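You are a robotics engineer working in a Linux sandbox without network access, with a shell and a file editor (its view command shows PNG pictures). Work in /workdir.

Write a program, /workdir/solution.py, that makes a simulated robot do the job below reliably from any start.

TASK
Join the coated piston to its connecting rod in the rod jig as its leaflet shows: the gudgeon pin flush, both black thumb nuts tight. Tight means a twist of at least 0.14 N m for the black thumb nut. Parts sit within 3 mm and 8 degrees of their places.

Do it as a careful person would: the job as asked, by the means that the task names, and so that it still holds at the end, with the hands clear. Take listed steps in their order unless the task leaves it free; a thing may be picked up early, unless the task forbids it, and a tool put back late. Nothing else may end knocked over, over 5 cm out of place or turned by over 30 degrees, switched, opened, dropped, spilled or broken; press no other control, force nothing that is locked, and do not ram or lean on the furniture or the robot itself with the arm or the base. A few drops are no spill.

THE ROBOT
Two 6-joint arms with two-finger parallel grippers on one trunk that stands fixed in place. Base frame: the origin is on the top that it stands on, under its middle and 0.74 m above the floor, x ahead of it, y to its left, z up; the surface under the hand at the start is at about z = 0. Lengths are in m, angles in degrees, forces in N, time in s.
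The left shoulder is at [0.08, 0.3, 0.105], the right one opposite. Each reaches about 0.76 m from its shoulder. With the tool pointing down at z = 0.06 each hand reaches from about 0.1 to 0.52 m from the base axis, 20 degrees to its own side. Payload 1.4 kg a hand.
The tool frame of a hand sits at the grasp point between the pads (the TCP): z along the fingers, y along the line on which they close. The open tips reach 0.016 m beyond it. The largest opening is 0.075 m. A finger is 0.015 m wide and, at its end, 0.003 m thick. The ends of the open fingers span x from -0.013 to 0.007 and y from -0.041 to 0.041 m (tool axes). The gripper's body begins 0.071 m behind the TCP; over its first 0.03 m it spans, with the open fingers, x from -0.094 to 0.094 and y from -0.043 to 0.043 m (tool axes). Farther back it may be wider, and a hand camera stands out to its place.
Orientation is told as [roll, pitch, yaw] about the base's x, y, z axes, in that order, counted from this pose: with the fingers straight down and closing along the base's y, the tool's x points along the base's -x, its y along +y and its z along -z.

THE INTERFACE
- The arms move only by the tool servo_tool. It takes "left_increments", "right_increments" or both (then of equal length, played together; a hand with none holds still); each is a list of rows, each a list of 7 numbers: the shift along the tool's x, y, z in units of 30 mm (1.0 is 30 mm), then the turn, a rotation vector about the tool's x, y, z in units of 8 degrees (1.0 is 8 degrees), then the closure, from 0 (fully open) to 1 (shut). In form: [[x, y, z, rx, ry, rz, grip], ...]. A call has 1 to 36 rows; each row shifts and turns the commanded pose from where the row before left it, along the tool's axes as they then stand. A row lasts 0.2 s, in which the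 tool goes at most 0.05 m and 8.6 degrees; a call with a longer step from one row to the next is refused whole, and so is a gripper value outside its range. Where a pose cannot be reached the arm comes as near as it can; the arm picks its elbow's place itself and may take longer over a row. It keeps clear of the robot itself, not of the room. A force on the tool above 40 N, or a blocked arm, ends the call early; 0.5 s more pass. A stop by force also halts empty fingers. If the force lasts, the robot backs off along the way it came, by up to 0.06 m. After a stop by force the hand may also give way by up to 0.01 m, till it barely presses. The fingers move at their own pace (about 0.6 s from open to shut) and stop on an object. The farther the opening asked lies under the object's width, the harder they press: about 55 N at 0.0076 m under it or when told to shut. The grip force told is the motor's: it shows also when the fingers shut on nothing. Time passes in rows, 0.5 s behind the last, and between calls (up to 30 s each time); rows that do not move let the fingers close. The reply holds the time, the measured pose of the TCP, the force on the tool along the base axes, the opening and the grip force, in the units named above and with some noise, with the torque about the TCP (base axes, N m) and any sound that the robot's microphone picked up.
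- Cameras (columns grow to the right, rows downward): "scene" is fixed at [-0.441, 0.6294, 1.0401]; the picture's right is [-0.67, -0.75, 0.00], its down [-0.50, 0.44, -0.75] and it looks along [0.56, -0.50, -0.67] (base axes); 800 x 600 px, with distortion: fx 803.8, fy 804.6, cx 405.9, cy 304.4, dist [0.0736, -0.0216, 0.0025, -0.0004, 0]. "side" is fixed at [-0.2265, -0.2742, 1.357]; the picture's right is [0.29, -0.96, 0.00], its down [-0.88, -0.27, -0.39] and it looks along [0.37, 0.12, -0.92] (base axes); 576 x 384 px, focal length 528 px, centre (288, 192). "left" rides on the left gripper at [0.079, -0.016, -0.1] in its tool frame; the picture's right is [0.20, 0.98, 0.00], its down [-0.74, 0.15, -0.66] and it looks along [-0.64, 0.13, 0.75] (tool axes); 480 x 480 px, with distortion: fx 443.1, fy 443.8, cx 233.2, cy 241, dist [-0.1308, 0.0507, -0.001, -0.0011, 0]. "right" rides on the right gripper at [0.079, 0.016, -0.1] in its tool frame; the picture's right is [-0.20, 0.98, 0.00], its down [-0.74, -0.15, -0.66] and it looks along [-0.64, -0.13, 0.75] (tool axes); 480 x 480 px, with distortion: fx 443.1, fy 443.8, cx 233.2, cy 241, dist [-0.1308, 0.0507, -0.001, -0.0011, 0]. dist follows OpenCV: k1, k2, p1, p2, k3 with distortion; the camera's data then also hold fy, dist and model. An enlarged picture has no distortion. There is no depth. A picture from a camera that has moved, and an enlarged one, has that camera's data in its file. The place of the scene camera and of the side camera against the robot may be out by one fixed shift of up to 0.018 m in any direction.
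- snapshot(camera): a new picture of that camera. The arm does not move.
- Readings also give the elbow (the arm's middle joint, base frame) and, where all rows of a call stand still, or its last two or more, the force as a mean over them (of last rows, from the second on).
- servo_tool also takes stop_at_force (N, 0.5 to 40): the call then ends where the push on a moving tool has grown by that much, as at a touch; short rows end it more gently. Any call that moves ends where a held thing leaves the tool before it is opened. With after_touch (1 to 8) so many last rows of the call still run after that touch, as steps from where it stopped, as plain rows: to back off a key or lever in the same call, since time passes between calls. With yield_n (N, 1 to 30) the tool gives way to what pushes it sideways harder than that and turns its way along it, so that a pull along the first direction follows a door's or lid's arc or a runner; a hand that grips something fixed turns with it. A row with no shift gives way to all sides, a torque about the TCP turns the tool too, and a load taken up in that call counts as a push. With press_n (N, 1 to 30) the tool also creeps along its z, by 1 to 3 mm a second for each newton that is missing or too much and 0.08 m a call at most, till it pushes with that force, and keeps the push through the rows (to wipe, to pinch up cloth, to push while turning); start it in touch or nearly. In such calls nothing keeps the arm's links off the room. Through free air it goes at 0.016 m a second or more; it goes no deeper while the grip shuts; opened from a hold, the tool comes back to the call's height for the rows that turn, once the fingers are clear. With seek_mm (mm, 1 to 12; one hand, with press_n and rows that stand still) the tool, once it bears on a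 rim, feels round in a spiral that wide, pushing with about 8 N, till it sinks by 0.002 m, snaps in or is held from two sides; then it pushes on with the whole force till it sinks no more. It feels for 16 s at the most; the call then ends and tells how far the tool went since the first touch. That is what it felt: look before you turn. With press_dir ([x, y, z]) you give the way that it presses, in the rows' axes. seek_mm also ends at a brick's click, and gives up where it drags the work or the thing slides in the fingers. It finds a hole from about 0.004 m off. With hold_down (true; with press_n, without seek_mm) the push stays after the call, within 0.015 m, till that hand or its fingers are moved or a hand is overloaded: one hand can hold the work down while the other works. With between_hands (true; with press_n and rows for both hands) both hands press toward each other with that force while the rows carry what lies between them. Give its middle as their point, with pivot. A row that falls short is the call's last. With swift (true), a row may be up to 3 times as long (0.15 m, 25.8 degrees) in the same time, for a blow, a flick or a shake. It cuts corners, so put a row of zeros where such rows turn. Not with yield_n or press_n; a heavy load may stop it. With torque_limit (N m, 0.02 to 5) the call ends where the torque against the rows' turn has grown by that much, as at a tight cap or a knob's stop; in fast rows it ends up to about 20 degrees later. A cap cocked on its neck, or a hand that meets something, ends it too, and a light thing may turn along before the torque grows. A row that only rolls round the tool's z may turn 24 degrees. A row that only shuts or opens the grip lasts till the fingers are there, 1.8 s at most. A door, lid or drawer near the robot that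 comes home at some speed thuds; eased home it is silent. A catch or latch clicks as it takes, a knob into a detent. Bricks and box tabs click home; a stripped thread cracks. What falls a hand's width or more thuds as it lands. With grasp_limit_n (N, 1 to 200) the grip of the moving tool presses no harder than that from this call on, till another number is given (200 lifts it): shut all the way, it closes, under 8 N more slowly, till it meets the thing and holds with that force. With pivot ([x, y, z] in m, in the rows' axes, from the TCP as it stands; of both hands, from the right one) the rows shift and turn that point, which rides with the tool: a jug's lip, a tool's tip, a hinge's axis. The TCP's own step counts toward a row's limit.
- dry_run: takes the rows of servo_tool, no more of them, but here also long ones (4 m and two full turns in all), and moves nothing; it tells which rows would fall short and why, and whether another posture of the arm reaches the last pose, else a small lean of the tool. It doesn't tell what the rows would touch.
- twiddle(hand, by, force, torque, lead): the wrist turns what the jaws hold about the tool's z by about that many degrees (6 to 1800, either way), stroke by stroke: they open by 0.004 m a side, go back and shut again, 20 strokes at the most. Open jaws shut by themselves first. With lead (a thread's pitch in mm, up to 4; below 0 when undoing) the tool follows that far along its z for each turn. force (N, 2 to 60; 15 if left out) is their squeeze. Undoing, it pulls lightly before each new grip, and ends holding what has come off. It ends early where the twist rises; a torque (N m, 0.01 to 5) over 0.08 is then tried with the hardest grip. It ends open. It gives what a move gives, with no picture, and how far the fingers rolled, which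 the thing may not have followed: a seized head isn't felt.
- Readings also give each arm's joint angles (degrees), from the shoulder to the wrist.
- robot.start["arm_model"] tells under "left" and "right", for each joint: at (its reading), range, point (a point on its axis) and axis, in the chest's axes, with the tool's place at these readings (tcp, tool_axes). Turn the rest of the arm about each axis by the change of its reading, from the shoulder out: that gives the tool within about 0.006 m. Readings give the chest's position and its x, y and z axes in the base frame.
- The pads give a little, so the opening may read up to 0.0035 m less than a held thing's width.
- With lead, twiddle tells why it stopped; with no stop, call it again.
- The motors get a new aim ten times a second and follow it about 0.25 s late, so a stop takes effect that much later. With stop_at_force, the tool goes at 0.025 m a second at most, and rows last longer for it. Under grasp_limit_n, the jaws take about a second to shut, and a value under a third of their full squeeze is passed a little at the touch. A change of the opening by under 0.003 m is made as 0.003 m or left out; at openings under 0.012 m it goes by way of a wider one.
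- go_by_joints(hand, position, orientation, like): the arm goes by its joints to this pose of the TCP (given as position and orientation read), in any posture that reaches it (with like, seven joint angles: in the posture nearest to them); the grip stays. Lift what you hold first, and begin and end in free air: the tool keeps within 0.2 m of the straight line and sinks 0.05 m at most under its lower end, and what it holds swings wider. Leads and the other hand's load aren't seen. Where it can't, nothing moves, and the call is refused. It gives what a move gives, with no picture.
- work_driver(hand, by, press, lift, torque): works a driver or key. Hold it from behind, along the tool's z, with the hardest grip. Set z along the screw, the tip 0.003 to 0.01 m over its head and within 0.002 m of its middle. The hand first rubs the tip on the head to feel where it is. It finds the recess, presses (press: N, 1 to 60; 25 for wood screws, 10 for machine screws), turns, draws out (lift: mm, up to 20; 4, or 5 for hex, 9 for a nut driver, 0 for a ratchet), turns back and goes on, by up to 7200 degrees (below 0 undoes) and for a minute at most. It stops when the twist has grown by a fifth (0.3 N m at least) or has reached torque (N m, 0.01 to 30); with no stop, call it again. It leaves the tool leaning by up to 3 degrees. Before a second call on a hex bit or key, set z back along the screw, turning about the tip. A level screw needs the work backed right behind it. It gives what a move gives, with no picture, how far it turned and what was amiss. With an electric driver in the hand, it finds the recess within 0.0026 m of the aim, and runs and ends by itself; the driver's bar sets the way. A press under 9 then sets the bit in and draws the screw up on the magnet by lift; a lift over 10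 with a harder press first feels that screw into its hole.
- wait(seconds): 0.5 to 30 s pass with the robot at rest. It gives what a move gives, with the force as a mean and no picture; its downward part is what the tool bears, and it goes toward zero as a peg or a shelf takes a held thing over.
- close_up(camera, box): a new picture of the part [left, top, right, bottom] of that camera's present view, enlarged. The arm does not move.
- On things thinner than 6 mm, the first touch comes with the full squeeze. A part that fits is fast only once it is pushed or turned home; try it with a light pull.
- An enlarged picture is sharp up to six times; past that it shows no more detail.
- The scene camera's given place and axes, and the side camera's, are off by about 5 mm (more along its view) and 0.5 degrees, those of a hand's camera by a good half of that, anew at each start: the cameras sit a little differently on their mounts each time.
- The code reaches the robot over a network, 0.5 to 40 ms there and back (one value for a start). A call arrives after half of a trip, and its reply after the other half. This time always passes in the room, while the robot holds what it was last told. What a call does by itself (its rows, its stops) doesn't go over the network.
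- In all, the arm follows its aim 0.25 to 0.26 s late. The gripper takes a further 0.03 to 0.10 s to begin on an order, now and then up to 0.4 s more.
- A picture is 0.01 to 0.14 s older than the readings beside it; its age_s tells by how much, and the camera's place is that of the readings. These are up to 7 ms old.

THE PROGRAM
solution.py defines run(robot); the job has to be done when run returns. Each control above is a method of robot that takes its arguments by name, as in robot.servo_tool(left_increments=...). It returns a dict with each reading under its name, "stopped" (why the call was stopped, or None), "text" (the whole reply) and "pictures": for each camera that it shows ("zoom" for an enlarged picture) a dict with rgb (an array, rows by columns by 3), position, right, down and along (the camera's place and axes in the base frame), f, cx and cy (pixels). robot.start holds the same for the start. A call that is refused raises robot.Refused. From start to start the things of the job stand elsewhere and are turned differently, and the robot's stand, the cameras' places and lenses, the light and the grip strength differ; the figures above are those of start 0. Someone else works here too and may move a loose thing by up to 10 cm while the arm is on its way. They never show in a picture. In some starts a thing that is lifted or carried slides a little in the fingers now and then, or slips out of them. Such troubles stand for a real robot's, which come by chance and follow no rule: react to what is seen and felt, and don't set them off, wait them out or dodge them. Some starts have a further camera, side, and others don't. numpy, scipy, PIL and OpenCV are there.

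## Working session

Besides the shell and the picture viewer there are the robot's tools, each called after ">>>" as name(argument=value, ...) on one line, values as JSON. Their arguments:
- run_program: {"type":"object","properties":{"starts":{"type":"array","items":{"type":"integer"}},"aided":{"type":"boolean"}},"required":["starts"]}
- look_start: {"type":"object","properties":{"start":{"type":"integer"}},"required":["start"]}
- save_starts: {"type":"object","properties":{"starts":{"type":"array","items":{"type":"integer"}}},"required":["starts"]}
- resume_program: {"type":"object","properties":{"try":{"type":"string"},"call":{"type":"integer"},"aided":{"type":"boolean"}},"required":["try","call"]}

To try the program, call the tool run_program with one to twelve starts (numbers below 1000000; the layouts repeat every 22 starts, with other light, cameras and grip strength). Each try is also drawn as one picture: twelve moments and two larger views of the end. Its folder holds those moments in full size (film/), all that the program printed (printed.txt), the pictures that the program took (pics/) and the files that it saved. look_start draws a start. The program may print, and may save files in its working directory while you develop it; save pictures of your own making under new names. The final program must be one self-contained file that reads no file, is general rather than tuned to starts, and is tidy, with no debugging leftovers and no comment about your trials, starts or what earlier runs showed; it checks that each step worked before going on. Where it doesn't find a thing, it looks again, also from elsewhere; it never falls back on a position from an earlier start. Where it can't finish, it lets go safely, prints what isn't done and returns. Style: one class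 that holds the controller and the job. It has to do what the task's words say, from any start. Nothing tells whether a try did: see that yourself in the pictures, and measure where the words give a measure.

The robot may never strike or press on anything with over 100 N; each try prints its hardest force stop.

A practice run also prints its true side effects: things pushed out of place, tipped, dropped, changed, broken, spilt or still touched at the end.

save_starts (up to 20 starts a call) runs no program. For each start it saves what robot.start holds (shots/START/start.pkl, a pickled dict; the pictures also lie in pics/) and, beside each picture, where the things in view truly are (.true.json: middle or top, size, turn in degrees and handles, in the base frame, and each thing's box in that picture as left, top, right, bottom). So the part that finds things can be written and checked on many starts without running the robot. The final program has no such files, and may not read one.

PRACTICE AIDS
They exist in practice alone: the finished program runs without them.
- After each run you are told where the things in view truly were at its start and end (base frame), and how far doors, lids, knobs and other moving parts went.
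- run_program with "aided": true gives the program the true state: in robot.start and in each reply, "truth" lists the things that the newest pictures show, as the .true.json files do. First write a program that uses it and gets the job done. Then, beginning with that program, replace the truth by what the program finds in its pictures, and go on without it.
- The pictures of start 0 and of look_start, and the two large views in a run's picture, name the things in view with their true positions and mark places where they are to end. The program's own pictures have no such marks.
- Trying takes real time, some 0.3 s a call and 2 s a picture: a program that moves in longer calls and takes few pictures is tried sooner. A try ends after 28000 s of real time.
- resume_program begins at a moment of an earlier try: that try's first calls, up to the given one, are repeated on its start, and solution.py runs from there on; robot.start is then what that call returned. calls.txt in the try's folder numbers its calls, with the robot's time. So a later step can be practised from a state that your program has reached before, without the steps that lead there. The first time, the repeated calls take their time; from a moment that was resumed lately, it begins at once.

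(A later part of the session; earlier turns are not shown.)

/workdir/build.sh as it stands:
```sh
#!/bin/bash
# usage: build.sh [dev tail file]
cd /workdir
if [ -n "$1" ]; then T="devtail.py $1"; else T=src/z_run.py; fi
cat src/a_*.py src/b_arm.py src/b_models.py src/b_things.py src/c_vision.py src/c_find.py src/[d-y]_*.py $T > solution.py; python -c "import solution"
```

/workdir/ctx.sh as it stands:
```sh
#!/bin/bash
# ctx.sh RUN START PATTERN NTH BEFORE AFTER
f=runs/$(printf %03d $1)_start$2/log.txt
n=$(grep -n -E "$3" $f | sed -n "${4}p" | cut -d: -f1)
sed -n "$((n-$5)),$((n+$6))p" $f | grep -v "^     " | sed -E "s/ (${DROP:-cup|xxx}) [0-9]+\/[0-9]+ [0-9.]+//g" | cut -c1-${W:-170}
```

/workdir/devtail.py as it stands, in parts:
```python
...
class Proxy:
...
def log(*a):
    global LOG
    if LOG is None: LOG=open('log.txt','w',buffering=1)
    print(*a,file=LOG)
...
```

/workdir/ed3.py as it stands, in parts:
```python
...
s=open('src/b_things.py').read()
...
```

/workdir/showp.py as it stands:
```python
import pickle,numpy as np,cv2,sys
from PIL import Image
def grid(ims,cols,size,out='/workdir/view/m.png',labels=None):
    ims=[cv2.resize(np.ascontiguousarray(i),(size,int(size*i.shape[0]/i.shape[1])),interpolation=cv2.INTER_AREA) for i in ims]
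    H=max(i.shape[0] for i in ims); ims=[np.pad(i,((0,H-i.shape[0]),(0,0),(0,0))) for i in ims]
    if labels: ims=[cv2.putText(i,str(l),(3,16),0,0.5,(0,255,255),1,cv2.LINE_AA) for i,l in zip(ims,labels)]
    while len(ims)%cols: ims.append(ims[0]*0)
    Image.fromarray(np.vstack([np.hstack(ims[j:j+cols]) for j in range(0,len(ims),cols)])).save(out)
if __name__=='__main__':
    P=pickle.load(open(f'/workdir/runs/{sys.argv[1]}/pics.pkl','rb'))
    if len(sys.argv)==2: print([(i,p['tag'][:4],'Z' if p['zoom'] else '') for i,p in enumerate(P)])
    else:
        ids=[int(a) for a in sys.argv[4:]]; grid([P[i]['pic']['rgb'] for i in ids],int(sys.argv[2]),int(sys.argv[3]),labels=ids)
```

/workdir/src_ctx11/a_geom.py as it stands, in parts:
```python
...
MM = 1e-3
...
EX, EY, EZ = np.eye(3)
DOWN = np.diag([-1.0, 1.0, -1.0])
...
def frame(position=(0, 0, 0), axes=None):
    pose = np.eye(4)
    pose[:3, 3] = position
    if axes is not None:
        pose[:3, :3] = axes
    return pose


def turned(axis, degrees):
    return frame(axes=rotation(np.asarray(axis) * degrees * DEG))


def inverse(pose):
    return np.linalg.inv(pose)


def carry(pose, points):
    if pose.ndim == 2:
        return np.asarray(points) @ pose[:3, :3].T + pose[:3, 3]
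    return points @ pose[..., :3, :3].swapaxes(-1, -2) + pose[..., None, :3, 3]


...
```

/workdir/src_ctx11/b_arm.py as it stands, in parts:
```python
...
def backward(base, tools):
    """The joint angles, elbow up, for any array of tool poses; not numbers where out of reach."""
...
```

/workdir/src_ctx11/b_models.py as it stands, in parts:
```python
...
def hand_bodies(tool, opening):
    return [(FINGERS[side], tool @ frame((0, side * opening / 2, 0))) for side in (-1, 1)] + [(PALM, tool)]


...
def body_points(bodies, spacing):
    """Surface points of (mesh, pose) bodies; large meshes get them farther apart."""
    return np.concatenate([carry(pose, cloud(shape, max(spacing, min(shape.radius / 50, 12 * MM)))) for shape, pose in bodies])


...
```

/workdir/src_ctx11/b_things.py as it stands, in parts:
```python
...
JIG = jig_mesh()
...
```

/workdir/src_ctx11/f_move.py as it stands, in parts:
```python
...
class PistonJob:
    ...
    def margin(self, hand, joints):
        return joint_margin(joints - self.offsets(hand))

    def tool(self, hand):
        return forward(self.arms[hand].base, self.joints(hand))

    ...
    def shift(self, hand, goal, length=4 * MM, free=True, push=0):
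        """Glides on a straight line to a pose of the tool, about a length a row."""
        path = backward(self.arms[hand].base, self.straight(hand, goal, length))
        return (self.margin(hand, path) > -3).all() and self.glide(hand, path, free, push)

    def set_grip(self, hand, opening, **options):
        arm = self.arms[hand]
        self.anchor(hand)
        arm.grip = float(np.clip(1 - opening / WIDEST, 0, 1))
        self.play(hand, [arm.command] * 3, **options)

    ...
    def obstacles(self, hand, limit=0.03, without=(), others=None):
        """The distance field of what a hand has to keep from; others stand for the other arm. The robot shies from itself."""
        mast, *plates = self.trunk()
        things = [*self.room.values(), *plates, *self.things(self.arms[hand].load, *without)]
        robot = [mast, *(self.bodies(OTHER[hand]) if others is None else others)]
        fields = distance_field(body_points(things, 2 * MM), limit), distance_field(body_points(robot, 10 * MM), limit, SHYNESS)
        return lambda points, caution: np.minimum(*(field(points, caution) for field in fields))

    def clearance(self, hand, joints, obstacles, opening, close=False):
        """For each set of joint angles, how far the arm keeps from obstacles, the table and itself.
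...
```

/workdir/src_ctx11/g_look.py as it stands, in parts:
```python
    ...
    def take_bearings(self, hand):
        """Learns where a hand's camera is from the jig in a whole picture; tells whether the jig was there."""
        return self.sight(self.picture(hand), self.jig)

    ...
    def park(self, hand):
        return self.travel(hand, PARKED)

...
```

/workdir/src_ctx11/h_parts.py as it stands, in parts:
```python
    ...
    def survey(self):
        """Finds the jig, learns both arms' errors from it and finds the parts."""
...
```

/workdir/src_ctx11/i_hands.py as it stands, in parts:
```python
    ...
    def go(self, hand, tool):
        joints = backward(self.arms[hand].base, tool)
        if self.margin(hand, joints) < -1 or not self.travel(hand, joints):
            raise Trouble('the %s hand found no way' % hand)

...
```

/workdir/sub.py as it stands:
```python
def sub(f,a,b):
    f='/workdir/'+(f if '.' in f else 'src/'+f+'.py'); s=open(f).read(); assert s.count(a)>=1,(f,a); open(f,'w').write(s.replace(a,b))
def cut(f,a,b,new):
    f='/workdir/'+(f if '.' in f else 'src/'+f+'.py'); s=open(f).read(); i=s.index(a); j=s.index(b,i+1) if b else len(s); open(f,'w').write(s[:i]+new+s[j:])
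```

```bash
cd /workdir && python off.py 29 4 380 2:380,383,386,389,390,393 && cat runs/029_start2/printed.txt | head -20; cat runs/029_start12/printed.txt | head -20
```

```text
At the rod: the rod is not in the hand.
At the upper shell: the shell is not in the hand.
At the upper shell: the shell is not in the hand.
At the upper shell: the hand was held up on its way to the shell.
At the upper shell: the hand was held up on its way to the shell.
At the upper shell: the hand was held up on its way to the shell.
At the upper shell: the hand was held up on its way to the shell.
At the upper shell: the shell is not in the hand.
At the upper shell: the shell is not in the hand.
At the upper shell: the shell is not in the hand.
Not done: upper shell, cap, near nut, far nut, gudgeon pin.
cpu 392
At the cup: the hand was held up on its way to the cup.
At the cup: the hand was held up on its way to the cup.
At the lower shell: the shell is not in the hand.
At the lower shell: the hand was held up on its way to the shell.
At the lower shell: the hand was held up on its way to the shell.
At the lower shell: the hand was held up on its way to the shell.
At the lower shell: no way was found to take the lower shell.
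At the lower shell: the shell is not in the hand.
At the lower shell: the hand was held up on its way to the shell.
At the lower shell: the shell is not in the hand.
At the lower shell: the shell is not in the hand.
Not done: lower shell, journal, upper shell, cap, near nut, far nut, gudgeon pin.
cpu 582
```

View /workdir/view/m.png

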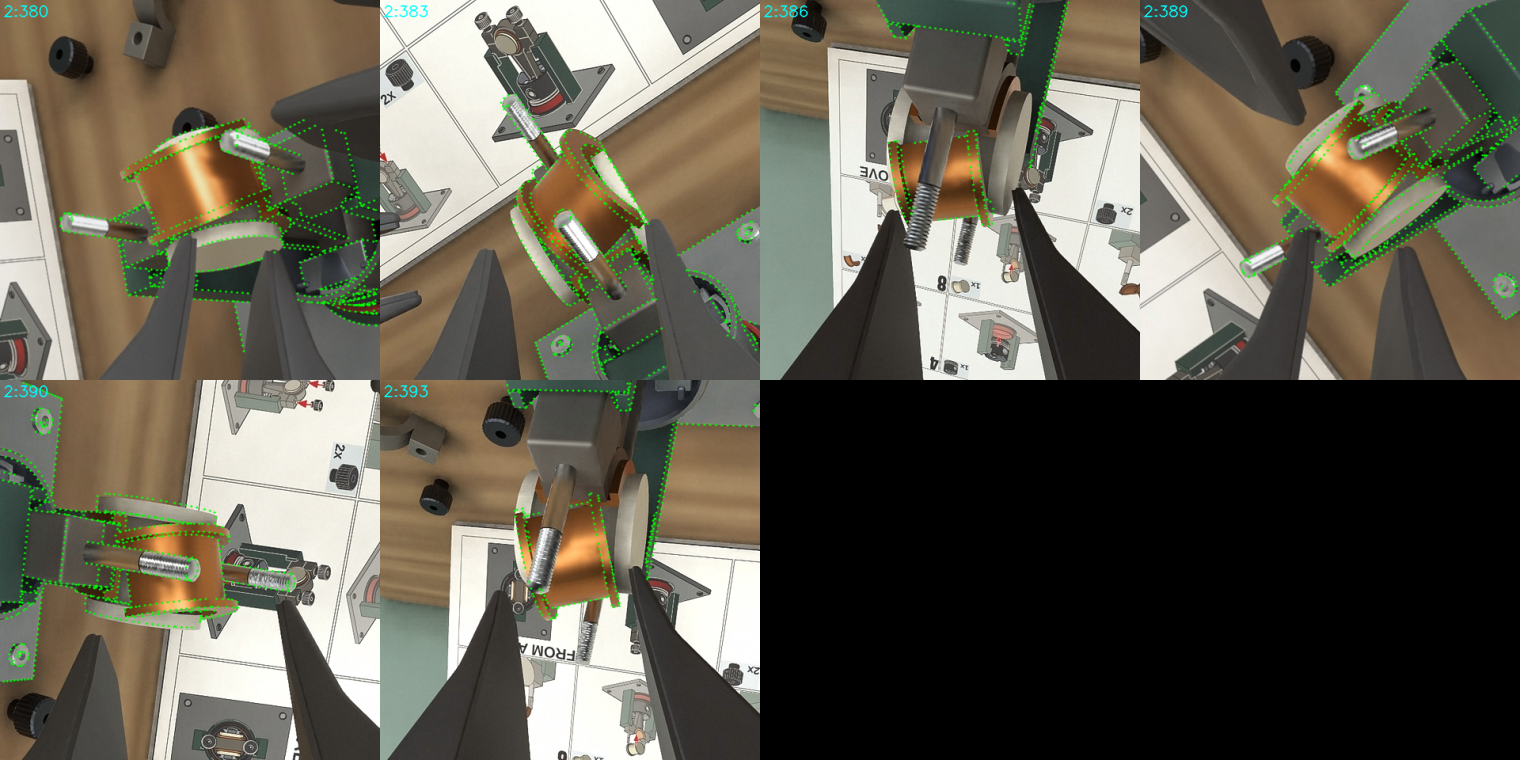

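```bash
cd /workdir && cat src/g_look.py | sed -n 1,215p; cat dev8.py
```

```text
    # ------------------------------------------------------------ looking

    def find_mount(self, hand):
        """Where a hand's camera truly sits on the tool, from how it sees the fingers."""
        view, tool = make_view(self.robot.start['pictures'][hand]), read_tool(self.robot.start, hand)
        *fingers, palm = hand_bodies(tool, self.arms[hand].opening)
        fits = [fit([view], fingers, [palm], view.pose, spread([3, 3, 5], 0.12), (22, 14, 8, 5, 3, 3),
                    view.pose @ frame((0, 0, depth)) @ inverse(view.pose), 4) for depth in (-0.004, 0, 0.004)]
        return inverse(max(fits, key=lambda each: each.score).move @ tool) @ view.pose

    def picture(self, camera, around=None, size=None):
        """A view from a camera, whole or enlarged to a size round a point."""
        self.loosen()
        if around is None:
            view = make_view(self.robot.snapshot(camera=camera)['pictures'][camera])
            self.wood.setdefault(camera, wood_hue(view))
            self.lenses[camera] = Record(camera=camera, pose=view.pose, focal=view.focal, centre=view.centre, size=view.size)
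        else:
            whole = self.lenses[camera]
            self.place_view(whole)
            half = np.clip(size * pixels_per_metre(whole, around) / 2, whole.size[0] / 12, whole.size[1] / 2 - 1)
            middle = np.clip(project(whole, around), half, whole.size - 1 - half)
            box = np.r_[middle - half, middle + half].round().astype(int).tolist()
            view = make_view(self.robot.close_up(camera=camera, box=box)['pictures']['zoom'])
        view.camera = camera
        self.place_view(view)
        return view

    def place_view(self, view):
        """Gives a new view its camera's true pose, as far as it is known, and what of the robot may hide things."""
        view.screens = self.trunk() + [(shape, pose) for hand in HANDS for shape, pose in self.bodies(hand)
                                       if shape is not CAMERA_BODY.get(view.camera)]
        if view.camera in HANDS:
            view.pose = self.tool(view.camera) @ self.arms[view.camera].mount

    # ------------------------------------------------------------ one Kalman filter for the arms, cameras and parts

    def allot(self, spreads):
        """Makes room in the covariance for some further errors."""
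        start = len(self.doubt)
        self.doubt = block_diag(self.doubt, np.diag(np.square(spreads)))
        return slice(start, len(self.doubt))

    def tool_effects(self, hand, point):
        """How a point of a hand moves and turns for each of the errors."""
        arm, effects = self.arms[hand], np.zeros((6, len(self.doubt)))
        joints = joint_effects(arm.base, self.joints(hand), point)
        effects[:, arm.slot] = np.c_[joints, joints, np.eye(6, 3), np.zeros((6, 6))]
        return effects

    def camera_effects(self, hand, point):
        effects = self.tool_effects(hand, point)
        effects[:, self.arms[hand].slot][:, MOUNT] = twist_effects(self.tool(hand), point)
        return effects

    def thing_effects(self, thing, point):
        effects = np.zeros((6, len(self.doubt)))
        for hand, arm in self.arms.items():
            if arm.load is thing:
                effects = self.tool_effects(hand, point)
        effects[:, thing.slot] = twist_effects(thing.pose, point)
        return effects

    def fade(self, slot, kept, spreads):
        """Forgets a share of what was learnt about some errors, which have these spreads when nothing is known."""
        self.doubt[:, slot] *= kept
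        self.doubt[slot] = (self.doubt[slot].T * kept).T
        self.doubt[slot, slot] += np.diag((1 - kept ** 2) * np.square(spreads))

    def loosen(self):
        """Forgets what was learnt about the joints' play, as far as they have moved since."""
        for arm in self.arms.values():
            moved, kept = np.abs(arm.read - arm.sighted), np.ones(len(ARM_DOUBT))
            if moved.max() > 0.1 * DEG:
                kept[PLAY] = np.exp(-(moved + 0.3 * moved.max()) / (6 * DEG) - 0.02)
                self.fade(arm.slot, kept, ARM_DOUBT)
                arm.errors, arm.sighted = arm.errors * kept, arm.read
        self.note(self.readings)

    def jostle(self, part, kept):
        """Allows for a part that is in place having moved within its play."""
        place = self.jig.pose @ part.place
        part.pose = place @ twist_pose(kept * pose_twist(inverse(place) @ part.pose))
        self.fade(part.slot, kept, KINDS[part.kind].play)

    def unsettle(self, part, millimetres, degrees, axes=None, anew=False):
        """Allows for a part having moved by about so much, along and about some axes through its middle."""
        middle = carry(part.pose, part.shape.middle)
        moves = np.linalg.solve(twist_effects(part.pose, middle), twist_effects(frame(middle, axes), middle))
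        moves = moves * spread(millimetres, degrees)
        if anew:
            self.doubt[part.slot] = self.doubt[:, part.slot] = 0
        self.doubt[part.slot, part.slot] += moves @ moves.T

    def correct(self, change):
        for part in self.parts:
            if part.pose is not None:
                part.pose = part.pose @ twist_pose(change[part.slot])
        for thing, hand in product([self.jig, *self.parts], HANDS):
            thing.biases[hand].value += change[thing.biases[hand].slot]
        for hand, arm in self.arms.items():
            arm.errors = arm.errors + change[arm.slot]
            arm.base = frame(arm.errors[SHIFT]) @ ARM_BASE[hand]
            arm.mount = twist_pose(arm.errors[MOUNT]) @ arm.given_mount
            if arm.load:
                arm.hold = arm.hold @ twist_pose(change[arm.load.slot])
        self.note(self.readings)

    def sight(self, view, thing):
        """Fits a thing to a view and learns from it; tells whether it was there, or None if it could not show.

        A fit has a bias that stays while the thing is seen from the same side. A part that is not yet in place and
        not quite where it should be is taken to have slid, if it fits well nearby."""
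        middle, screens = carry(thing.pose, thing.shape.middle), self.things(thing)
        count = len(visible_edges(view, [(thing.shape, thing.pose)], screens, 4)[0])
        if count < max(25, 0.25 * min(pixels_per_metre(view, middle) * thing.shape.radius, 200)):
            return None
        bias, sight = thing.biases[view.camera], unit(view.pose[:3, 3] - middle) @ thing.pose[:3, :3]
        kept = np.exp(-angle_between(sight, bias.sight) / 20 - abs(np.log(count / bias.count)) - 0.005)
        self.fade(bias.slot, kept, np.ones(6))
        bias.value, bias.sight, bias.count = kept * bias.value, sight, count
        effects = self.thing_effects(thing, middle) - self.camera_effects(view.camera, middle)
        slack = np.sqrt(np.diag(effects @ self.doubt @ effects.T))
        effects[:, bias.slot] = root = square_root(blur(view, [(thing.shape, thing.pose)], screens, middle, spread(3, 3)))

        def seeming():
            return frame(middle) @ twist_pose(root @ bias.value) @ frame(-middle) @ thing.pose

        prior = effects @ self.doubt @ effects.T
        result = locate(view, thing.shape, seeming(), screens, prior, np.minimum(slack, np.sqrt(np.diag(prior))), self.rng)
        if thing.place is None and (result.score < LEAST_SCORE or result.twist @ np.linalg.solve(prior, result.twist) > 25):
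            wider = prior + np.diag(spread(3, 3) ** 2)
            other = locate(view, thing.shape, seeming(), screens, wider, np.sqrt(np.diag(wider)), self.rng)
            if other.score > max(LEAST_SCORE, result.score + 0.03):
                self.unsettle(thing, 3, 3)
                prior, result = wider, other
        if result.score < LEAST_SCORE - 0.04:
            return False
        seen = inverse(view.pose) @ result.move @ seeming()
        for _ in range(3):
            self.correct(self.doubt @ effects.T @ np.linalg.solve(prior, gap_at(middle, seeming(), view.pose @ seen)))
            self.place_view(view)
        gain = self.doubt @ effects.T @ np.linalg.inv(prior)
        self.doubt = self.doubt - gain @ (prior - result.covariance) @ gain.T
        return True

    def take_bearings(self, hand):
        """Learns where a hand's camera is from the jig in a whole picture; tells whether the jig was there."""
        return self.sight(self.picture(hand), self.jig)

    def enlarge(self, hand, part, mates):
        """A view of a part in which the jig and some mates have been sighted. Where most of these don't fit, the camera
        is not where it seems to be, and takes its bearings anew."""
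        for again in (False, True):
            view = self.picture(hand, carry(part.pose, part.shape.middle), 2 * part.shape.radius + 0.05)
            fits = [self.sight(view, thing) for thing in [self.jig, *mates]]
            if again or fits.count(False) <= max(1, fits.count(True) - 1):
                return view
            slot = self.arms[hand].slot
            self.doubt[slot, slot][PLAY, PLAY] += np.eye(6) * (0.5 * DEG) ** 2
            self.take_bearings(hand)

    def look_at(self, hand, part, mates=()):
        return self.sight(self.enlarge(hand, part, mates), part)

    # ------------------------------------------------------------ finding the jig and what stands round it

    def jig_in(self, view):
        """The pose of the jig in a view from afar, or None."""
        bench = silhouette(view, [(mesh(block(150, 480, -400, 150, 0, 100)), np.eye(4))]) & ~silhouette(view, view.screens)
        green = colour_maps(view, self.wood[view.camera])['green']
        poses = [frame(spot * [1, 1, 0]) @ turned(EZ, yaw)
                 for spot in blob_spots(view, green * bench, 0.05, 0.055, 4) for yaw in range(-30, 31, 10)]
        fits = search(view, JIG, poses, [], FLAT, 0.05)
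        if not fits or fits[0].score < LEAST_SCORE or fits[0].count < 120:
            return None
        return frame(ray_at_height(view, project(view, fits[0].pose[:3, 3]), 0)) @ turned(EZ, rotation_vector(fits[0].pose)[2] / DEG)

    def find_jig(self):
        """Finds the jig, and the leaflet beside it, from afar; the arms swing aside where they are in the way."""
        leaflet = None
        for swing in (25, 0, -35):
            for hand, side in zip(HANDS, (1, -1)):
                self.travel(hand, PARKED + [side * swing * DEG, 0, 0, 0, 0, 0])
            for camera in sorted(self.robot.start['pictures'], key=lambda camera: camera in HANDS):
                if self.jig.pose is None or (leaflet is None and camera not in HANDS):
                    view = self.picture(camera)
                    jig = self.jig_in(view)
                    if jig is not None:
                        leaflet = self.leaflet_in(view, jig)
                        self.jig.pose = jig if self.jig.pose is None or leaflet is not None else self.jig.pose
            if self.jig.pose is not None:
                self.room['furniture'] = (FURNITURE, self.jig.pose)
                self.room['leaflet'] = (LEAFLET_ZONE, self.jig.pose) if leaflet is None else (LEAFLET_ROOM, leaflet)
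            if leaflet is not None:
                break
        if self.jig.pose is None:
            raise Trouble('the jig was not found')

    def leaflet_in(self, view, jig):
        """The pose of the leaflet in a view from afar, or None."""
        poses = [jig @ frame((0.2, y, 0)) @ turned(EZ, yaw) for y in (-0.1, 0, 0.1) for yaw in range(-8, 9, 2)]
        white = colour_maps(view, self.wood[view.camera])['white']
        covered = silhouette(view, view.screens, 4)
        fits = search(view, LEAFLET, poses, [], FLAT * [1, 1, 0.1, 0.2, 0.2, 1], 0.06, 6)
        matches = [colour_match(view, white, LEAFLET, each.pose, covered) for each in fits]
        scores = [each.score * np.sqrt(shown) * (inside - around) for each, (shown, inside, around) in zip(fits, matches)]
        best = fits[np.argmax(scores)]
        return lowered(view.pose[:3, 3], LEAFLET, best.pose) if max(scores) > 0.2 and abs(best.pose[2, 3]) < 0.03 else None

    def find_tray(self, view):
        usual = self.jig.pose @ frame((-0.082, -0.205, 0))
        if 'tray' not in self.room and len(visible_edges(view, [(TRAY, usual)], [], 4)[0]) > 150:
            best = search(view, TRAY, [usual @ turned(EZ, yaw) for yaw in range(-6, 7, 3)], [], FLAT, 0.04)[0]
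class Dev8(Dev):
    def survey(s):
        super().survey(); log('missing',[p.kind for p in s.missing()],list(s.room),s.room['leaflet'][0] is LEAFLET_ROOM); s.save('survey')
    def do(s,ways):
        ok=super().do(ways); log('STEP',ways[0].name,ok,'t',s.readings['time_s'],s.state()); s.save(ways[0].name); return ok
    def go_over(s,ways): s.step=ways[0]; s.gate=None; log('GOOVER'); return super().go_over(ways)
@guarded
def run(robot,box):
    j=Dev8(Proxy(robot)); box.append(j); j.run()
```

```bash
cd /workdir && cat > dev9.py <<'EOF'
class Dev9(Dev):
    def probe(s,hand,R,name):
        arm=s.arms[hand]; tips=body_points(hand_bodies(np.eye(4),.04)[:2],MM)
        low=lambda T: carry(T,tips)[:,2].min()
        s.set_grip(hand,.04); obs=s.obstacles(hand); best=None
        for k in range(1500):
            a=s.rng.uniform(0,360); p=carry(s.jig.pose,np.array([*s.rng.uniform(-.14,.14,2),0]))
            T=frame(p)@turned(EZ,a)@frame(axes=DOWN)@R; T[2,3]-=low(T)-.012
            Ts=np.array([frame(EZ*h)@T for h in (.03,0)]); q=backward(arm.base,Ts)
            if not np.isfinite(q).all() or s.margin(hand,q).min()<8: continue
            if s.clearance(hand,q,obs,.04).min()<.009: continue
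            c=carry(inverse(T@arm.mount),carry(s.jig.pose,JIG.points)); n=((np.abs(c[:,:2]/c[:,2:])<.45).all(1)&(c[:,2]>0)&(c[:,1]/c[:,2]<.15)).mean()
            if best is None or n>best[0]: best=(n,T)
        if best is None: return log('PROBE',name,'none')
        T=best[1]; s.go(hand,frame(EZ*.03)@T); s.take_bearings(hand); s.shift(hand,T); s.take_bearings(hand); out=[]
        for h in (7,5,3,1,-1,-3,-5,-7):
            s.shift(hand,frame(EZ*(h*MM-.012))@T,2*MM,False); ok=s.take_bearings(hand)
            out.append('%d:%.1f(%.0f)%s'%(h,low(s.tool(hand))*1e3,s.readings[hand+'_force'][2],'' if ok else '?'))
        log('PROBE',hand,name,'seen %.2f'%best[0],' '.join(out)); s.shift(hand,frame(EZ*.03)@T,4*MM,False)
    def run(s):
        s.survey(); s.park('left')
        for name,R in [('y%d'%a,turned(EY,a)) for a in (0,-35,-20,-10,10,20,35)]+[('x%d'%a,turned(EX,a)) for a in (-30,30)]:
            try: s.probe('right',R,name)
            except Trouble as e: log('PROBE',name,e)
        s.park('right')
@guarded
def run(robot,box):
    j=Dev9(Proxy(robot)); box.append(j); j.run()
EOF
./build.sh dev9.py && python -c "import solution"
```

```text
(no output)
```

>>> run_program(starts=[1,7])

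```text
start 1: the program ran to its end; ended at 441 s after 293 calls; force stops 0; side effects: none; picture: runs/030_start1/film.png
truly, at the start (base frame, m): 
truly, at the end (base frame, m): 
cpu 52

start 7: the program ran to its end; ended at 437 s after 284 calls; force stops 0; side effects: none; picture: runs/030_start7/film.png
truly, at the start (base frame, m): 
truly, at the end (base frame, m): 
cpu 50
```

```bash
cd /workdir && grep -h PROBE runs/030_start*/log.txt
```

```text
PROBE right y0 seen 0.23 7:8.8(-1) 5:8.7(-0) 3:8.7(4) 1:8.5(3) -1:8.4(4) -3:8.2(5) -5:8.1(7) -7:8.1(7)
PROBE right y-35 seen 0.91 7:7.0(-1) 5:6.0(0) 3:2.2(-2) 1:1.5(-0) -1:1.4(1) -3:1.3(4) -5:1.4(8) -7:1.4(8)
PROBE right y-20 seen 0.48 7:11.9(4) 5:11.8(5) 3:11.6(7) 1:11.5(8) -1:10.7(7) -3:10.0(10) -5:10.1(10) -7:9.7(12)
PROBE right y-10 seen 0.21 7:6.4(-1) 5:7.3(1) 3:3.0(-1) 1:0.7(-1) -1:0.7(2) -3:0.7(2) -5:0.6(3) -7:0.8(4)
PROBE right y10 seen 0.23 7:6.7(0) 5:5.2(0) 3:0.8(-2) 1:0.9(0) -1:0.7(2) -3:0.5(3) -5:0.6(5) -7:0.6(5)
PROBE right y20 seen 0.28 7:5.6(-1) 5:5.2(0) 3:5.4(3) 1:5.5(3) -1:5.6(5) -3:5.7(7) -5:5.5(7) -7:5.3(11)
PROBE right y35 seen 0.18 7:5.7(-3) 5:4.7(-2) 3:2.6(-1) 1:2.8(2) -1:2.9(5) -3:3.5(8) -5:3.4(10) -7:3.1(12)
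PROBE right x-30 seen 0.61 7:7.5(-0) 5:5.2(-1) 3:2.9(-2) 1:0.1(-2) -1:0.0(-1) -3:0.0(1) -5:-0.0(4) -7:-0.1(5)
PROBE right x30 seen 0.73 7:7.0(-1) 5:5.5(-0) 3:3.1(-1) 1:1.9(-1) -1:1.1(2) -3:1.0(2) -5:0.9(4) -7:0.9(4)
PROBE right y0 seen 0.31 7:8.8(2) 5:8.8(2) 3:8.6(2) 1:8.6(4) -1:8.6(6) -3:8.7(8) -5:8.7(9) -7:8.8(7)
PROBE right y-35 seen 0.91 7:11.1(2) 5:5.2(-1) 3:6.0(0) 1:1.7(-1) -1:3.3(1) -3:1.7(5) -5:1.7(5) -7:1.7(9)
PROBE right y-20 seen 0.72 7:10.4(3) 5:10.4(5) 3:10.4(6) 1:10.1(7) -1:9.9(8) -3:9.7(10) -5:9.5(11) -7:9.1(12)
PROBE right y-10 seen 0.27 7:6.3(-0) 5:5.6(-2) 3:2.2(-1) 1:2.1(1) -1:1.8(1) -3:1.7(3) -5:1.7(5) -7:1.7(7)
PROBE right y10 seen 0.18 7:7.4(-1) 5:6.8(0) 3:3.7(-0) 1:3.4(2) -1:3.1(3) -3:3.0(2) -5:2.9(4) -7:2.8(5)
PROBE right y20 seen 0.29 7:6.2(-1) 5:6.2(1) 3:6.0(2) 1:5.8(3) -1:5.8(5) -3:5.8(7) -5:5.6(7) -7:5.5(9)
PROBE right y35 seen 0.29 7:8.7(1) 5:7.8(2) 3:7.0(4) 1:6.9(6) -1:6.9(8) -3:6.5(8) -5:7.6(11) -7:7.1(11)
PROBE right x-30 seen 0.64 7:6.1(-1) 5:5.0(-1) 3:2.6(-0) 1:2.6(-0) -1:0.0(1) -3:-0.1(4) -5:-0.1(6) -7:-0.1(6)
PROBE right x30 seen 0.77 7:11.0(1) 5:7.1(-2) 3:6.4(-1) 1:4.9(-1) -1:4.2(1) -3:2.8(1) -5:1.4(-0) -7:1.4(2)
```

```bash
cd /workdir && python - <<'EOF'
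from sub import *
sub('dev9.py',"            c=carry(inverse(T@arm.mount)","            if obs(carry(frame(-EZ*.012)@T,tips[::7]),1).min()<.02: continue\n            c=carry(inverse(T@arm.mount)")
sub('dev9.py',"range(1500)","range(2500)")
sub('dev9.py',"uniform(-.14,.14,2)","uniform(-.16,.16,2)")
sub('dev9.py',"(0,-35,-20,-10,10,20,35)]+[('x%d'%a,turned(EX,a)) for a in (-30,30)]","(0,-35,-20,-10,5,10,15,20,25,30,35)]")
sub('dev9.py',"(7,5,3,1,-1,-3,-5,-7)","(7,4,1,-2,-5)")
EOF
./build.sh dev9.py && python -c "import solution"
```

```text
(no output)
```

>>> run_program(starts=[1,7])

```text
start 1: the program ran to its end; ended at 461 s after 270 calls; force stops 0; side effects: none; picture: runs/031_start1/film.png
truly, at the start (base frame, m): 
truly, at the end (base frame, m): 
cpu 86

start 7: the program ran to its end; ended at 442 s after 275 calls; force stops 0; side effects: none; picture: runs/031_start7/film.png
truly, at the start (base frame, m): 
truly, at the end (base frame, m): 
cpu 85
```

```bash
cd /workdir && grep -h PROBE runs/031_start*/log.txt
```

```text
PROBE right y0 seen 0.13 7:10.3(3) 4:10.1(4) 1:9.9(11) -2:9.7(13) -5:9.6(15)
PROBE right y-35 seen 0.78 7:7.7(0) 4:5.6(1) 1:2.2(0) -2:2.3(-0) -5:2.3(3)
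PROBE right y-20 seen 0.38 7:9.2(-0) 4:3.3(-1) 1:3.8(-0) -2:2.4(0) -5:2.3(2)
PROBE right y-10 seen 0.17 7:6.6(-1) 4:2.1(-2) 1:2.1(-1) -2:0.6(-0) -5:0.5(2)
PROBE right y5 seen 0.13 7:6.1(-1) 4:5.3(0) 1:2.3(0) -2:2.6(2) -5:2.7(4)
PROBE right y10 seen 0.13 7:8.1(-1) 4:2.1(-1) 1:1.8(1) -2:1.9(3) -5:1.6(3)
PROBE right y15 seen 0.12 7:6.1(-1) 4:3.0(-2) 1:1.8(1) -2:1.6(1) -5:1.6(3)
PROBE right y20 seen 0.13 7:8.1(1) 4:7.5(2) 1:7.1(5) -2:6.8(7) -5:6.6(10)
PROBE right y25 seen 0.10 7:6.2(-3) 4:5.5(0) 1:4.2(2) -2:3.9(2) -5:3.4(5)
PROBE right y30 seen 0.03 7:8.1(0) 4:8.2(1) 1:7.4(2) -2:7.0(4) -5:6.9(5)
PROBE right y35 seen 0.04 7:7.0(-2) 4:3.1(-2) 1:2.6(1) -2:2.7(3) -5:2.4(7)
PROBE right y0 seen 0.13 7:7.1(-1) 4:5.8(1) 1:0.9(0) -2:0.7(2) -5:0.7(4)
PROBE right y-35 seen 0.91 7:11.3(5) 4:10.9(8) 1:8.4(8) -2:8.0(10) -5:7.8(14)
PROBE right y-20 seen 0.51 7:6.2(-1) 4:4.0(-1) 1:1.0(0) -2:1.0(3) -5:0.7(4)
PROBE right y-10 seen 0.17 7:6.8(-1) 4:3.9(-1) 1:0.8(-1) -2:0.7(2) -5:0.6(4)
PROBE right y5 seen 0.13 7:10.2(3) 4:10.0(6) 1:9.8(10) -2:9.8(12) -5:9.5(16)
PROBE right y10 seen 0.13 7:10.9(2) 4:10.2(6) 1:9.9(8) -2:9.7(10) -5:9.6(12)
PROBE right y15 seen 0.13 7:6.2(-2) 4:2.5(-2) 1:1.6(-0) -2:1.5(3) -5:1.3(4)
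PROBE right y20 seen 0.13 7:15.8(1) 4:15.4(2) 1:15.6(3) -2:14.5(2) -5:14.0(2)
PROBE right y25 seen 0.13 7:17.9(2) 4:17.5(2) 1:17.4(2) -2:17.7(3) -5:16.4(2)
PROBE right y30 seen 0.13 7:10.6(2) 4:10.4(3) 1:10.1(4) -2:9.7(7) -5:9.5(7)
PROBE right y35 seen 0.13 7:4.2(-1) 4:2.8(-1) 1:2.2(4) -2:2.3(8) -5:2.2(12)
```

```bash
cd /workdir; for s in 15 17 18 4 7 14 0 9 11 16 2 12; do echo "== $s"; grep -E "PUSH|gauge|pushed|GOOVER" runs/029_start$s/log.txt | awk '/PUSH/{printf "\nPUSH %s gap %s z %s %s %s:",$2,$4,$6,$7,$8} /gauge/{printf " %s%s/%s",($4=="True"?"":"!"),$8,($9=="level"?$10:"-")} /pushed/{printf " |"} /GOOVER/{printf " GO"}'; echo; done
```

```text
== 15

PUSH left gap 19.8 z [-0.1 -0.82 -0.56]: 2.60/4.76 2.60/3.62 1.90/2.33 0.50/0.80 0.50/1.04 0.10/-0.05 | 0.10/- GO GO -0.10/-
== 17

PUSH right gap 19.0 z [ 0.03 0.77: !-5.44/5.54 -3.60/4.04 -2.30/2.50 -0.90/1.09 -0.90/1.39 -0.00/0.23 | 0.40/- GO GO 0.80/-
PUSH left gap 0.8 z [-0.11 -0.82 -0.56]: 0.70/5.42 0.80/3.75 0.70/3.32 0.70/2.44 0.70/1.69 0.70/1.26 0.70/1.19 0.80/0.85 0.80/0.66 0.70/0.11 0.70/-0.02 0.10/-0.46 | 0.10/-
== 18

PUSH left gap 19.1 z [-0.13 -0.81 -0.57]: !5.79/5.81 !4.51/5.41 !4.24/4.59 3.50/3.72 1.90/2.05 0.60/0.90 0.50/0.39 -0.70/-0.44 | -0.60/- GO GO -0.40/-
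== 4

PUSH left gap 19.6 z [-0.1 -0.82 -0.56]: !5.45/5.27 3.10/3.68 2.00/2.13 0.30/0.77 | 0.20/- GO GO 0.10/-
== 7

PUSH left gap 20.7 z [-0.11 -0.82 -0.56]: !5.65/6.12 !4.93/3.97 3.90/3.69 2.20/1.47 1.40/0.78 -0.10/-0.54 | -0.40/- GO GO -0.20/-
== 14

PUSH right gap 21.6 z [-0.12 0.82 -0.57]: !-5.34/5.44 -3.40/3.59 -1.50/1.04 -0.30/-0.36 | -0.10/- GO GO -0.40/-
== 0

PUSH left gap 19.4 z [-0.09 -0.82 -0.56]: 3.90/6.19 3.40/3.89 2.10/3.03 1.80/2.42 0.80/0.99 -0.10/0.38 | -0.40/- GO GO -0.90/-
PUSH right gap 0.9 z [-0.1 0.82 -0.57]: -0.60/5.89 -0.60/4.21 -0.60/1.06 -0.60/0.49 0.20/0.60 | 0.00/-
== 9

PUSH right gap 20.5 z [-0.11 0.82 -0.57]: !-5.61/5.62 -3.60/4.47 -2.40/2.72 -1.90/2.00 -0.90/1.03 0.70/-0.55 | 1.00/-
PUSH left gap 1.0 z [-0.1 -0.82 -0.56]: 1.10/5.48 1.10/3.97 1.10/2.39 1.10/1.94 0.60/0.07 -0.20/-0.67 | -0.30/- GO GO -0.50/-
== 11

PUSH right gap 20.4 z [-0.09 0.82 -0.57]: !-5.60/5.64 -3.70/4.36 -3.70/3.69 -2.90/2.45 -1.00/0.48 -0.10/-0.68 | 0.00/- GO GO -0.20/-
== 16

PUSH left gap 20.8 z [-0.11 -0.82 -0.57]: !5.86/5.86 3.10/3.82 2.20/3.21 2.10/1.66 2.10/1.02 1.60/0.46 -0.60/-0.10 | -0.70/- GO GO -0.90/-
PUSH right gap 0.9 z [-0.01 0.76 -0.64]: -1.10/5.57 -1.10/5.08 -1.00/5.27 -1.00/5.57 -1.10/6.20 -1.10/6.12 -1.10/6.92 -1.10/7.03 -1.10/7.26 -1.10/7.76 -1.10/8.04 -1.10/8.31 -1.00/8.67 -1.10/8.43 -1.10/8.67 -1.00/8.88 -1.00/9.44 -1.00/9.04 -1.00/9.69 -1.00/10.36 -1.00/10.70 -1.00/10.44 -1.10/10.31 -1.00/10.55 -1.00/10.39 -1.00/10.42 -1.00/10.88 -1.00/10.89 -1.00/11.01 -1.00/10.29 | -1.00/-
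PUSH right gap 1.0 z [-0.01 0.76 -0.65]: -0.90/6.05 -0.90/5.15 -0.90/5.54 -1.00/5.85 -1.00/6.23 -1.00/7.11 -1.00/7.34 -1.00/8.24 -0.90/8.47 -1.00/8.91 -1.00/9.36 -1.00/9.82 -0.90/10.17 -0.90/10.52 -0.90/10.39 -1.00/11.12 -0.90/10.95 -0.90/11.05 -0.90/11.45 -0.90/11.85 -0.90/11.60 -0.90/11.75 -0.90/12.05 -0.90/12.00 -0.90/11.91 -0.90/12.09 -1.00/11.85 -0.90/12.38 -1.00/12.34 -0.90/12.46 | -0.60/-
== 2

PUSH right gap 21.6 z [ 0. 0.71: -3.30/6.41 !-3.51/5.06 -2.50/3.34 -2.50/3.31 -2.50/2.97 -2.30/2.69 -1.60/2.10 -1.30/1.74 -0.70/1.09 -0.70/1.33 -0.70/1.40 -0.70/1.39 -0.70/1.40 -0.70/1.22 -0.70/1.66 -0.70/2.20 -0.70/1.42 -0.70/1.58 -0.70/1.43 -0.70/1.57 -0.70/1.31 -0.70/1.27 -0.70/1.49 -0.70/1.38 -0.70/1.38 -0.70/1.81 -0.70/1.89 -0.70/1.72 -0.80/1.94 -1.50/2.37 | -1.20/-
PUSH right gap 1.2 z [-0. 0.71 -0.71]: -1.40/6.07 -1.40/3.23 -1.40/2.98 -1.40/2.72 -1.40/2.70 -1.40/2.39 -1.40/2.33 -1.40/2.35 -1.30/2.48 1.00/0.65 | 0.90/-
PUSH left gap 0.9 z [-0.1 -0.82 -0.56]: 0.80/5.31 0.80/3.10 0.80/2.03 0.90/1.85 0.80/1.72 0.80/0.92 0.10/-0.50 | 0.00/-
== 12

PUSH left gap 22.0 z [-0.07 -0.82 -0.57]: 3.60/5.28 1.90/3.18 1.80/3.10 1.40/2.50 1.00/2.26 0.90/1.94 0.30/1.56 | 0.30/-
```

```bash
cd /workdir && for s in 15 17 18 4 7 14 0 9 11 16; do echo "== $s: $(grep -E 'TROUBLE|STOPPED' runs/029_start$s/log.txt | cut -c1-70 | tr '\n' ';')  t $(grep STEP runs/029_start$s/log.txt | tail -1 | awk '{print $NF}') $(tail -1 runs/029_start$s/printed.txt)"; done
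```

```text
== 15:   t 2334.5 cpu 372
== 17:   STOPPED right stopped in row 14 (right hand): the held thing left th;TROUBLE the piston is not in the hand;TROUBLE the piston is not where it was;  STOPPED right None ['right hand out of reach, approached as far as t;  STOPPED right None ['right hand out of reach, approached as far as t;  t 2557.9 cpu 452
== 18:   t 2239.3 cpu 381
== 4: TROUBLE the cup is not where it was;  STOPPED right None ['right hand out of reach, approached as far as t;  STOPPED right None ['right hand out of reach, approached as far as t;  STOPPED right None ['right hand out of reach, approached as far as t;  STOPPED right None ['right hand out of reach, approached as far as t;TROUBLE the right hand found no way;TROUBLE the gudgeon pin has jammed;  t 2606.9 cpu 627
== 7:   t 1948.7 cpu 366
== 14: TROUBLE the piston is not where it was;TROUBLE the piston is not where it was;TROUBLE the piston is not in the hand;  t 2561.1 cpu 576
== 0: TROUBLE the spool is not where it was;  t 2481.1 cpu 410
== 9:   t 2454.3 cpu 393
== 11: TROUBLE the gudgeon pin has jammed;  t 2910.2 cpu 464
== 16: TROUBLE the hand was held up on its way to the spool;  t 2450.3 cpu 437
```

```bash
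cd /workdir && DROP="cup|pis|rod|she|spo|cap|nut|jig" W=150 ./ctx.sh 29 16 "PUSH right" 1 3 28; echo; DROP="cup|rod|jig" W=150 ./ctx.sh 29 11 "has jammed" 1 34 2
```

```text
 open_up pin right 9.4 room 2.0 1s
  grip right 13.0 -> 12.9 0.0
  bearings #516 l True  
 PUSH right gap 0.9 z [-0.01  0.76 -0.64]
  #517 l [-0.00 -0.00 -29.35 |-0.00  0.00  0.00] 
  #518 r [-0.00  0.00 -29.35 | 0.00  0.00 -0.00] 
  settle True 2 7.5 -> [ 0.07 -0.16 -0.53 |-3.51 -0.69  1.44] F [-3.0, 1.2, 0.7]
  #519 l [ 0.00 -0.00 -29.35 |-0.00 -0.00 -0.00] 
  #520 r [-0.00 -0.00 -29.35 |-0.00 -0.00  0.00] 
 TAP
  gauge #521 l True ang 49 y -1.10 level 5.57 
  settle False 1 2.8 -> [-0.52  0.96 -2.21 |-4.40 -0.67  1.44] F [-1.5, 0.4, 2.4]
  gauge #522 l True ang 49 y -1.10 level 5.08 
  settle False 1 3.4 -> [-1.49  1.14 -3.11 |-4.97 -0.46  1.87] F [2.0, -1.0, 2.2]
  gauge #523 l True ang 49 y -1.00 level 5.27 
  settle False 1 4.4 -> [-1.74  1.01 -5.78 |-6.16 -0.22  2.13] F [-3.5, 0.7, 4.1]
  gauge #524 l True ang 49 y -1.00 level 5.57 
  settle False 1 6.8 -> [-2.69  1.14 -6.94 |-6.65  0.14  2.79] F [0.0, -1.8, 5.3]
  gauge #525 l True ang 49 y -1.10 level 6.20 
  settle False 1 8.2 -> [-2.51  0.57 -6.88 |-6.65  0.55  2.92] F [1.8, -2.9, 6.4]
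  gauge #526 l True ang 49 y -1.10 level 6.12 
  settle False 1 8.2 -> [-3.19  0.89 -9.06 |-7.66  0.33  3.04] F [-1.4, -1.4, 8.7]
  gauge #527 l True ang 49 y -1.10 level 6.92 
  settle False 1 10.4 -> [-3.17  0.24 -9.16 |-7.71  0.83  3.31] F [0.5, -1.5, 8.6]
  gauge #528 l True ang 49 y -1.10 level 7.03 
  settle False 1 10.6 -> [-4.03  0.29 -8.85 |-7.41  1.47  3.95] F [0.2, -1.0, 10.1]
  gauge #529 l True ang 49 y -1.10 level 7.26 
  settle False 1 10.6 -> [-4.58  0.43 -9.30 |-7.77  1.01  4.20] F [1.8, -1.9, 11.2]
  gauge #530 l True ang 49 y -1.10 level 7.76 
  settle False 1 11.3 -> [-4.53 -0.06 -10.24 |-8.30  0.78  4.10] F [3.7, -3.0, 11.7]
  gauge #531 l True ang 49 y -1.10 level 8.04 
  settle False 1 12.2 -> [-4.56 -0.17 -10.56 |-8.45  0.66  4.16] F [1.7, 0.6, 11.3]

  #234 l [ 0.31 -56.53 -8.42 | 1.01 -0.29  0.27]  pin 72/181 1.2
  #235 r [ 0.31 -56.53 -8.42 | 1.01 -0.29  0.27] 
  settle True 4 8.4 -> [-0.36 -0.14  0.57 |-0.49  0.29 -0.31] F [0.9, -6.3, -0.3]
  #236 l [ 1.80 -57.00 -2.14 | 0.21 -0.43  0.64]  pin 74/166 0.3
  #237 r [ 1.80 -57.00 -2.14 | 0.21 -0.43  0.64] 
  settle True 2 4.9 -> [-0.17 -0.58 -0.64 |-0.46 -0.02 -0.56] F [0.6, -9.4, 0.3]
  #238 l [-0.58 -52.54  1.28 | 0.74  0.00  0.69]  pin 75/101 0.8
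  #239 r [-0.58 -52.54  1.28 | 0.74  0.00  0.69] 
 watcher False az -120 el 51 d 355
  #240 l [-0.15 -52.48  1.16 | 0.81 -0.07  0.78]  pin 74/99 0.2
  #241 r [-0.15 -52.48  1.16 | 0.81 -0.07  0.78] 
 thread piston 48.20000000000001
  settle True 3 3.1 -> [-0.06  0.22 -0.28 |-0.39  0.21 -0.44] F [1.2, -9.2, 1.2]
  #242 l [-0.31 -50.16  0.75 | 0.33 -0.19  0.43]  pin 73/88 0.2
  #243 r [-0.31 -50.16  0.75 | 0.33 -0.19  0.43] 
  settle True 3 1.0 -> [ 0.28  0.21 -0.04 |-0.34  0.11 -0.45] F [0.3, -3.5, -0.7]
  #244 l [-0.25 -49.76  0.05 | 0.38 -0.15  0.44]  pin 74/85 0.1
  #245 r [-0.25 -49.76  0.05 | 0.38 -0.15  0.44] 
  settle True 2 4.0 -> [-0.01  0.11  0.46 |-0.76  0.52 -0.54] F [1.1, -6.6, 0.8]
  #246 l [ 0.24 -46.27 -1.17 | 0.72 -0.57  0.74]  pin 72/71 0.5
  #247 r [ 0.24 -46.27 -1.17 | 0.72 -0.57  0.74] 
 through
  settle False 1 4.2 -> [-0.29  2.67  1.41 |-0.24  0.72 -0.68] F [-0.2, -12.6, 0.8]
  #248 l [-0.04 -45.11 -1.47 | 0.25 -0.75  0.83]  pin 66/61 0.3
  #249 r [-0.04 -45.11 -1.47 | 0.25 -0.75  0.83] 
  settle False 8 4.3 -> [-1.25  3.10 -0.75 | 0.83  1.47 -0.73] F [-0.4, -2.8, -1.4]
  SHOVE [0.34 0.09 0.34 1.95 0.57 0.06] left [-1.01  2.56 -1.65 | 0.85  0.46  0.27] F [-1.3, 3.8, -2.6]
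  #250 l [ 0.61 -43.50  2.35 |-0.75 -0.47 -0.14]  pin 65/44 0.9
  #251 r [ 0.61 -43.50  2.35 |-0.75 -0.47 -0.14] 
  settle False 8 4.7 -> [-1.26  3.91 -1.26 | 2.48  1.08  0.15] F [-1.9, 0.2, -2.2]
  SHOVE [0.34 0.09 0.35 1.94 0.62 0.04] left [-0.85  3.52 -5.04 | 2.06 -0.23 -0.12] F [-0.9, 3.5, -2.7]
  settle False 1 4.2 -> [-0.05  2.43 -7.39 | 2.31 -0.93  0.05] F [-0.6, 7.6, -1.5]
  #252 l [ 0.60 -47.58  7.48 |-2.15  1.06  0.02]  pin 66/51 0.7
  #253 r [ 0.60 -47.58  7.48 |-2.15  1.06  0.02] 
TROUBLE the gudgeon pin has jammed
REGROUP gudgeon pin
  #254 l [-60.03 33.77 20.84 | 4.51 19.69 -29.64]  pin 66/201 3.9
```

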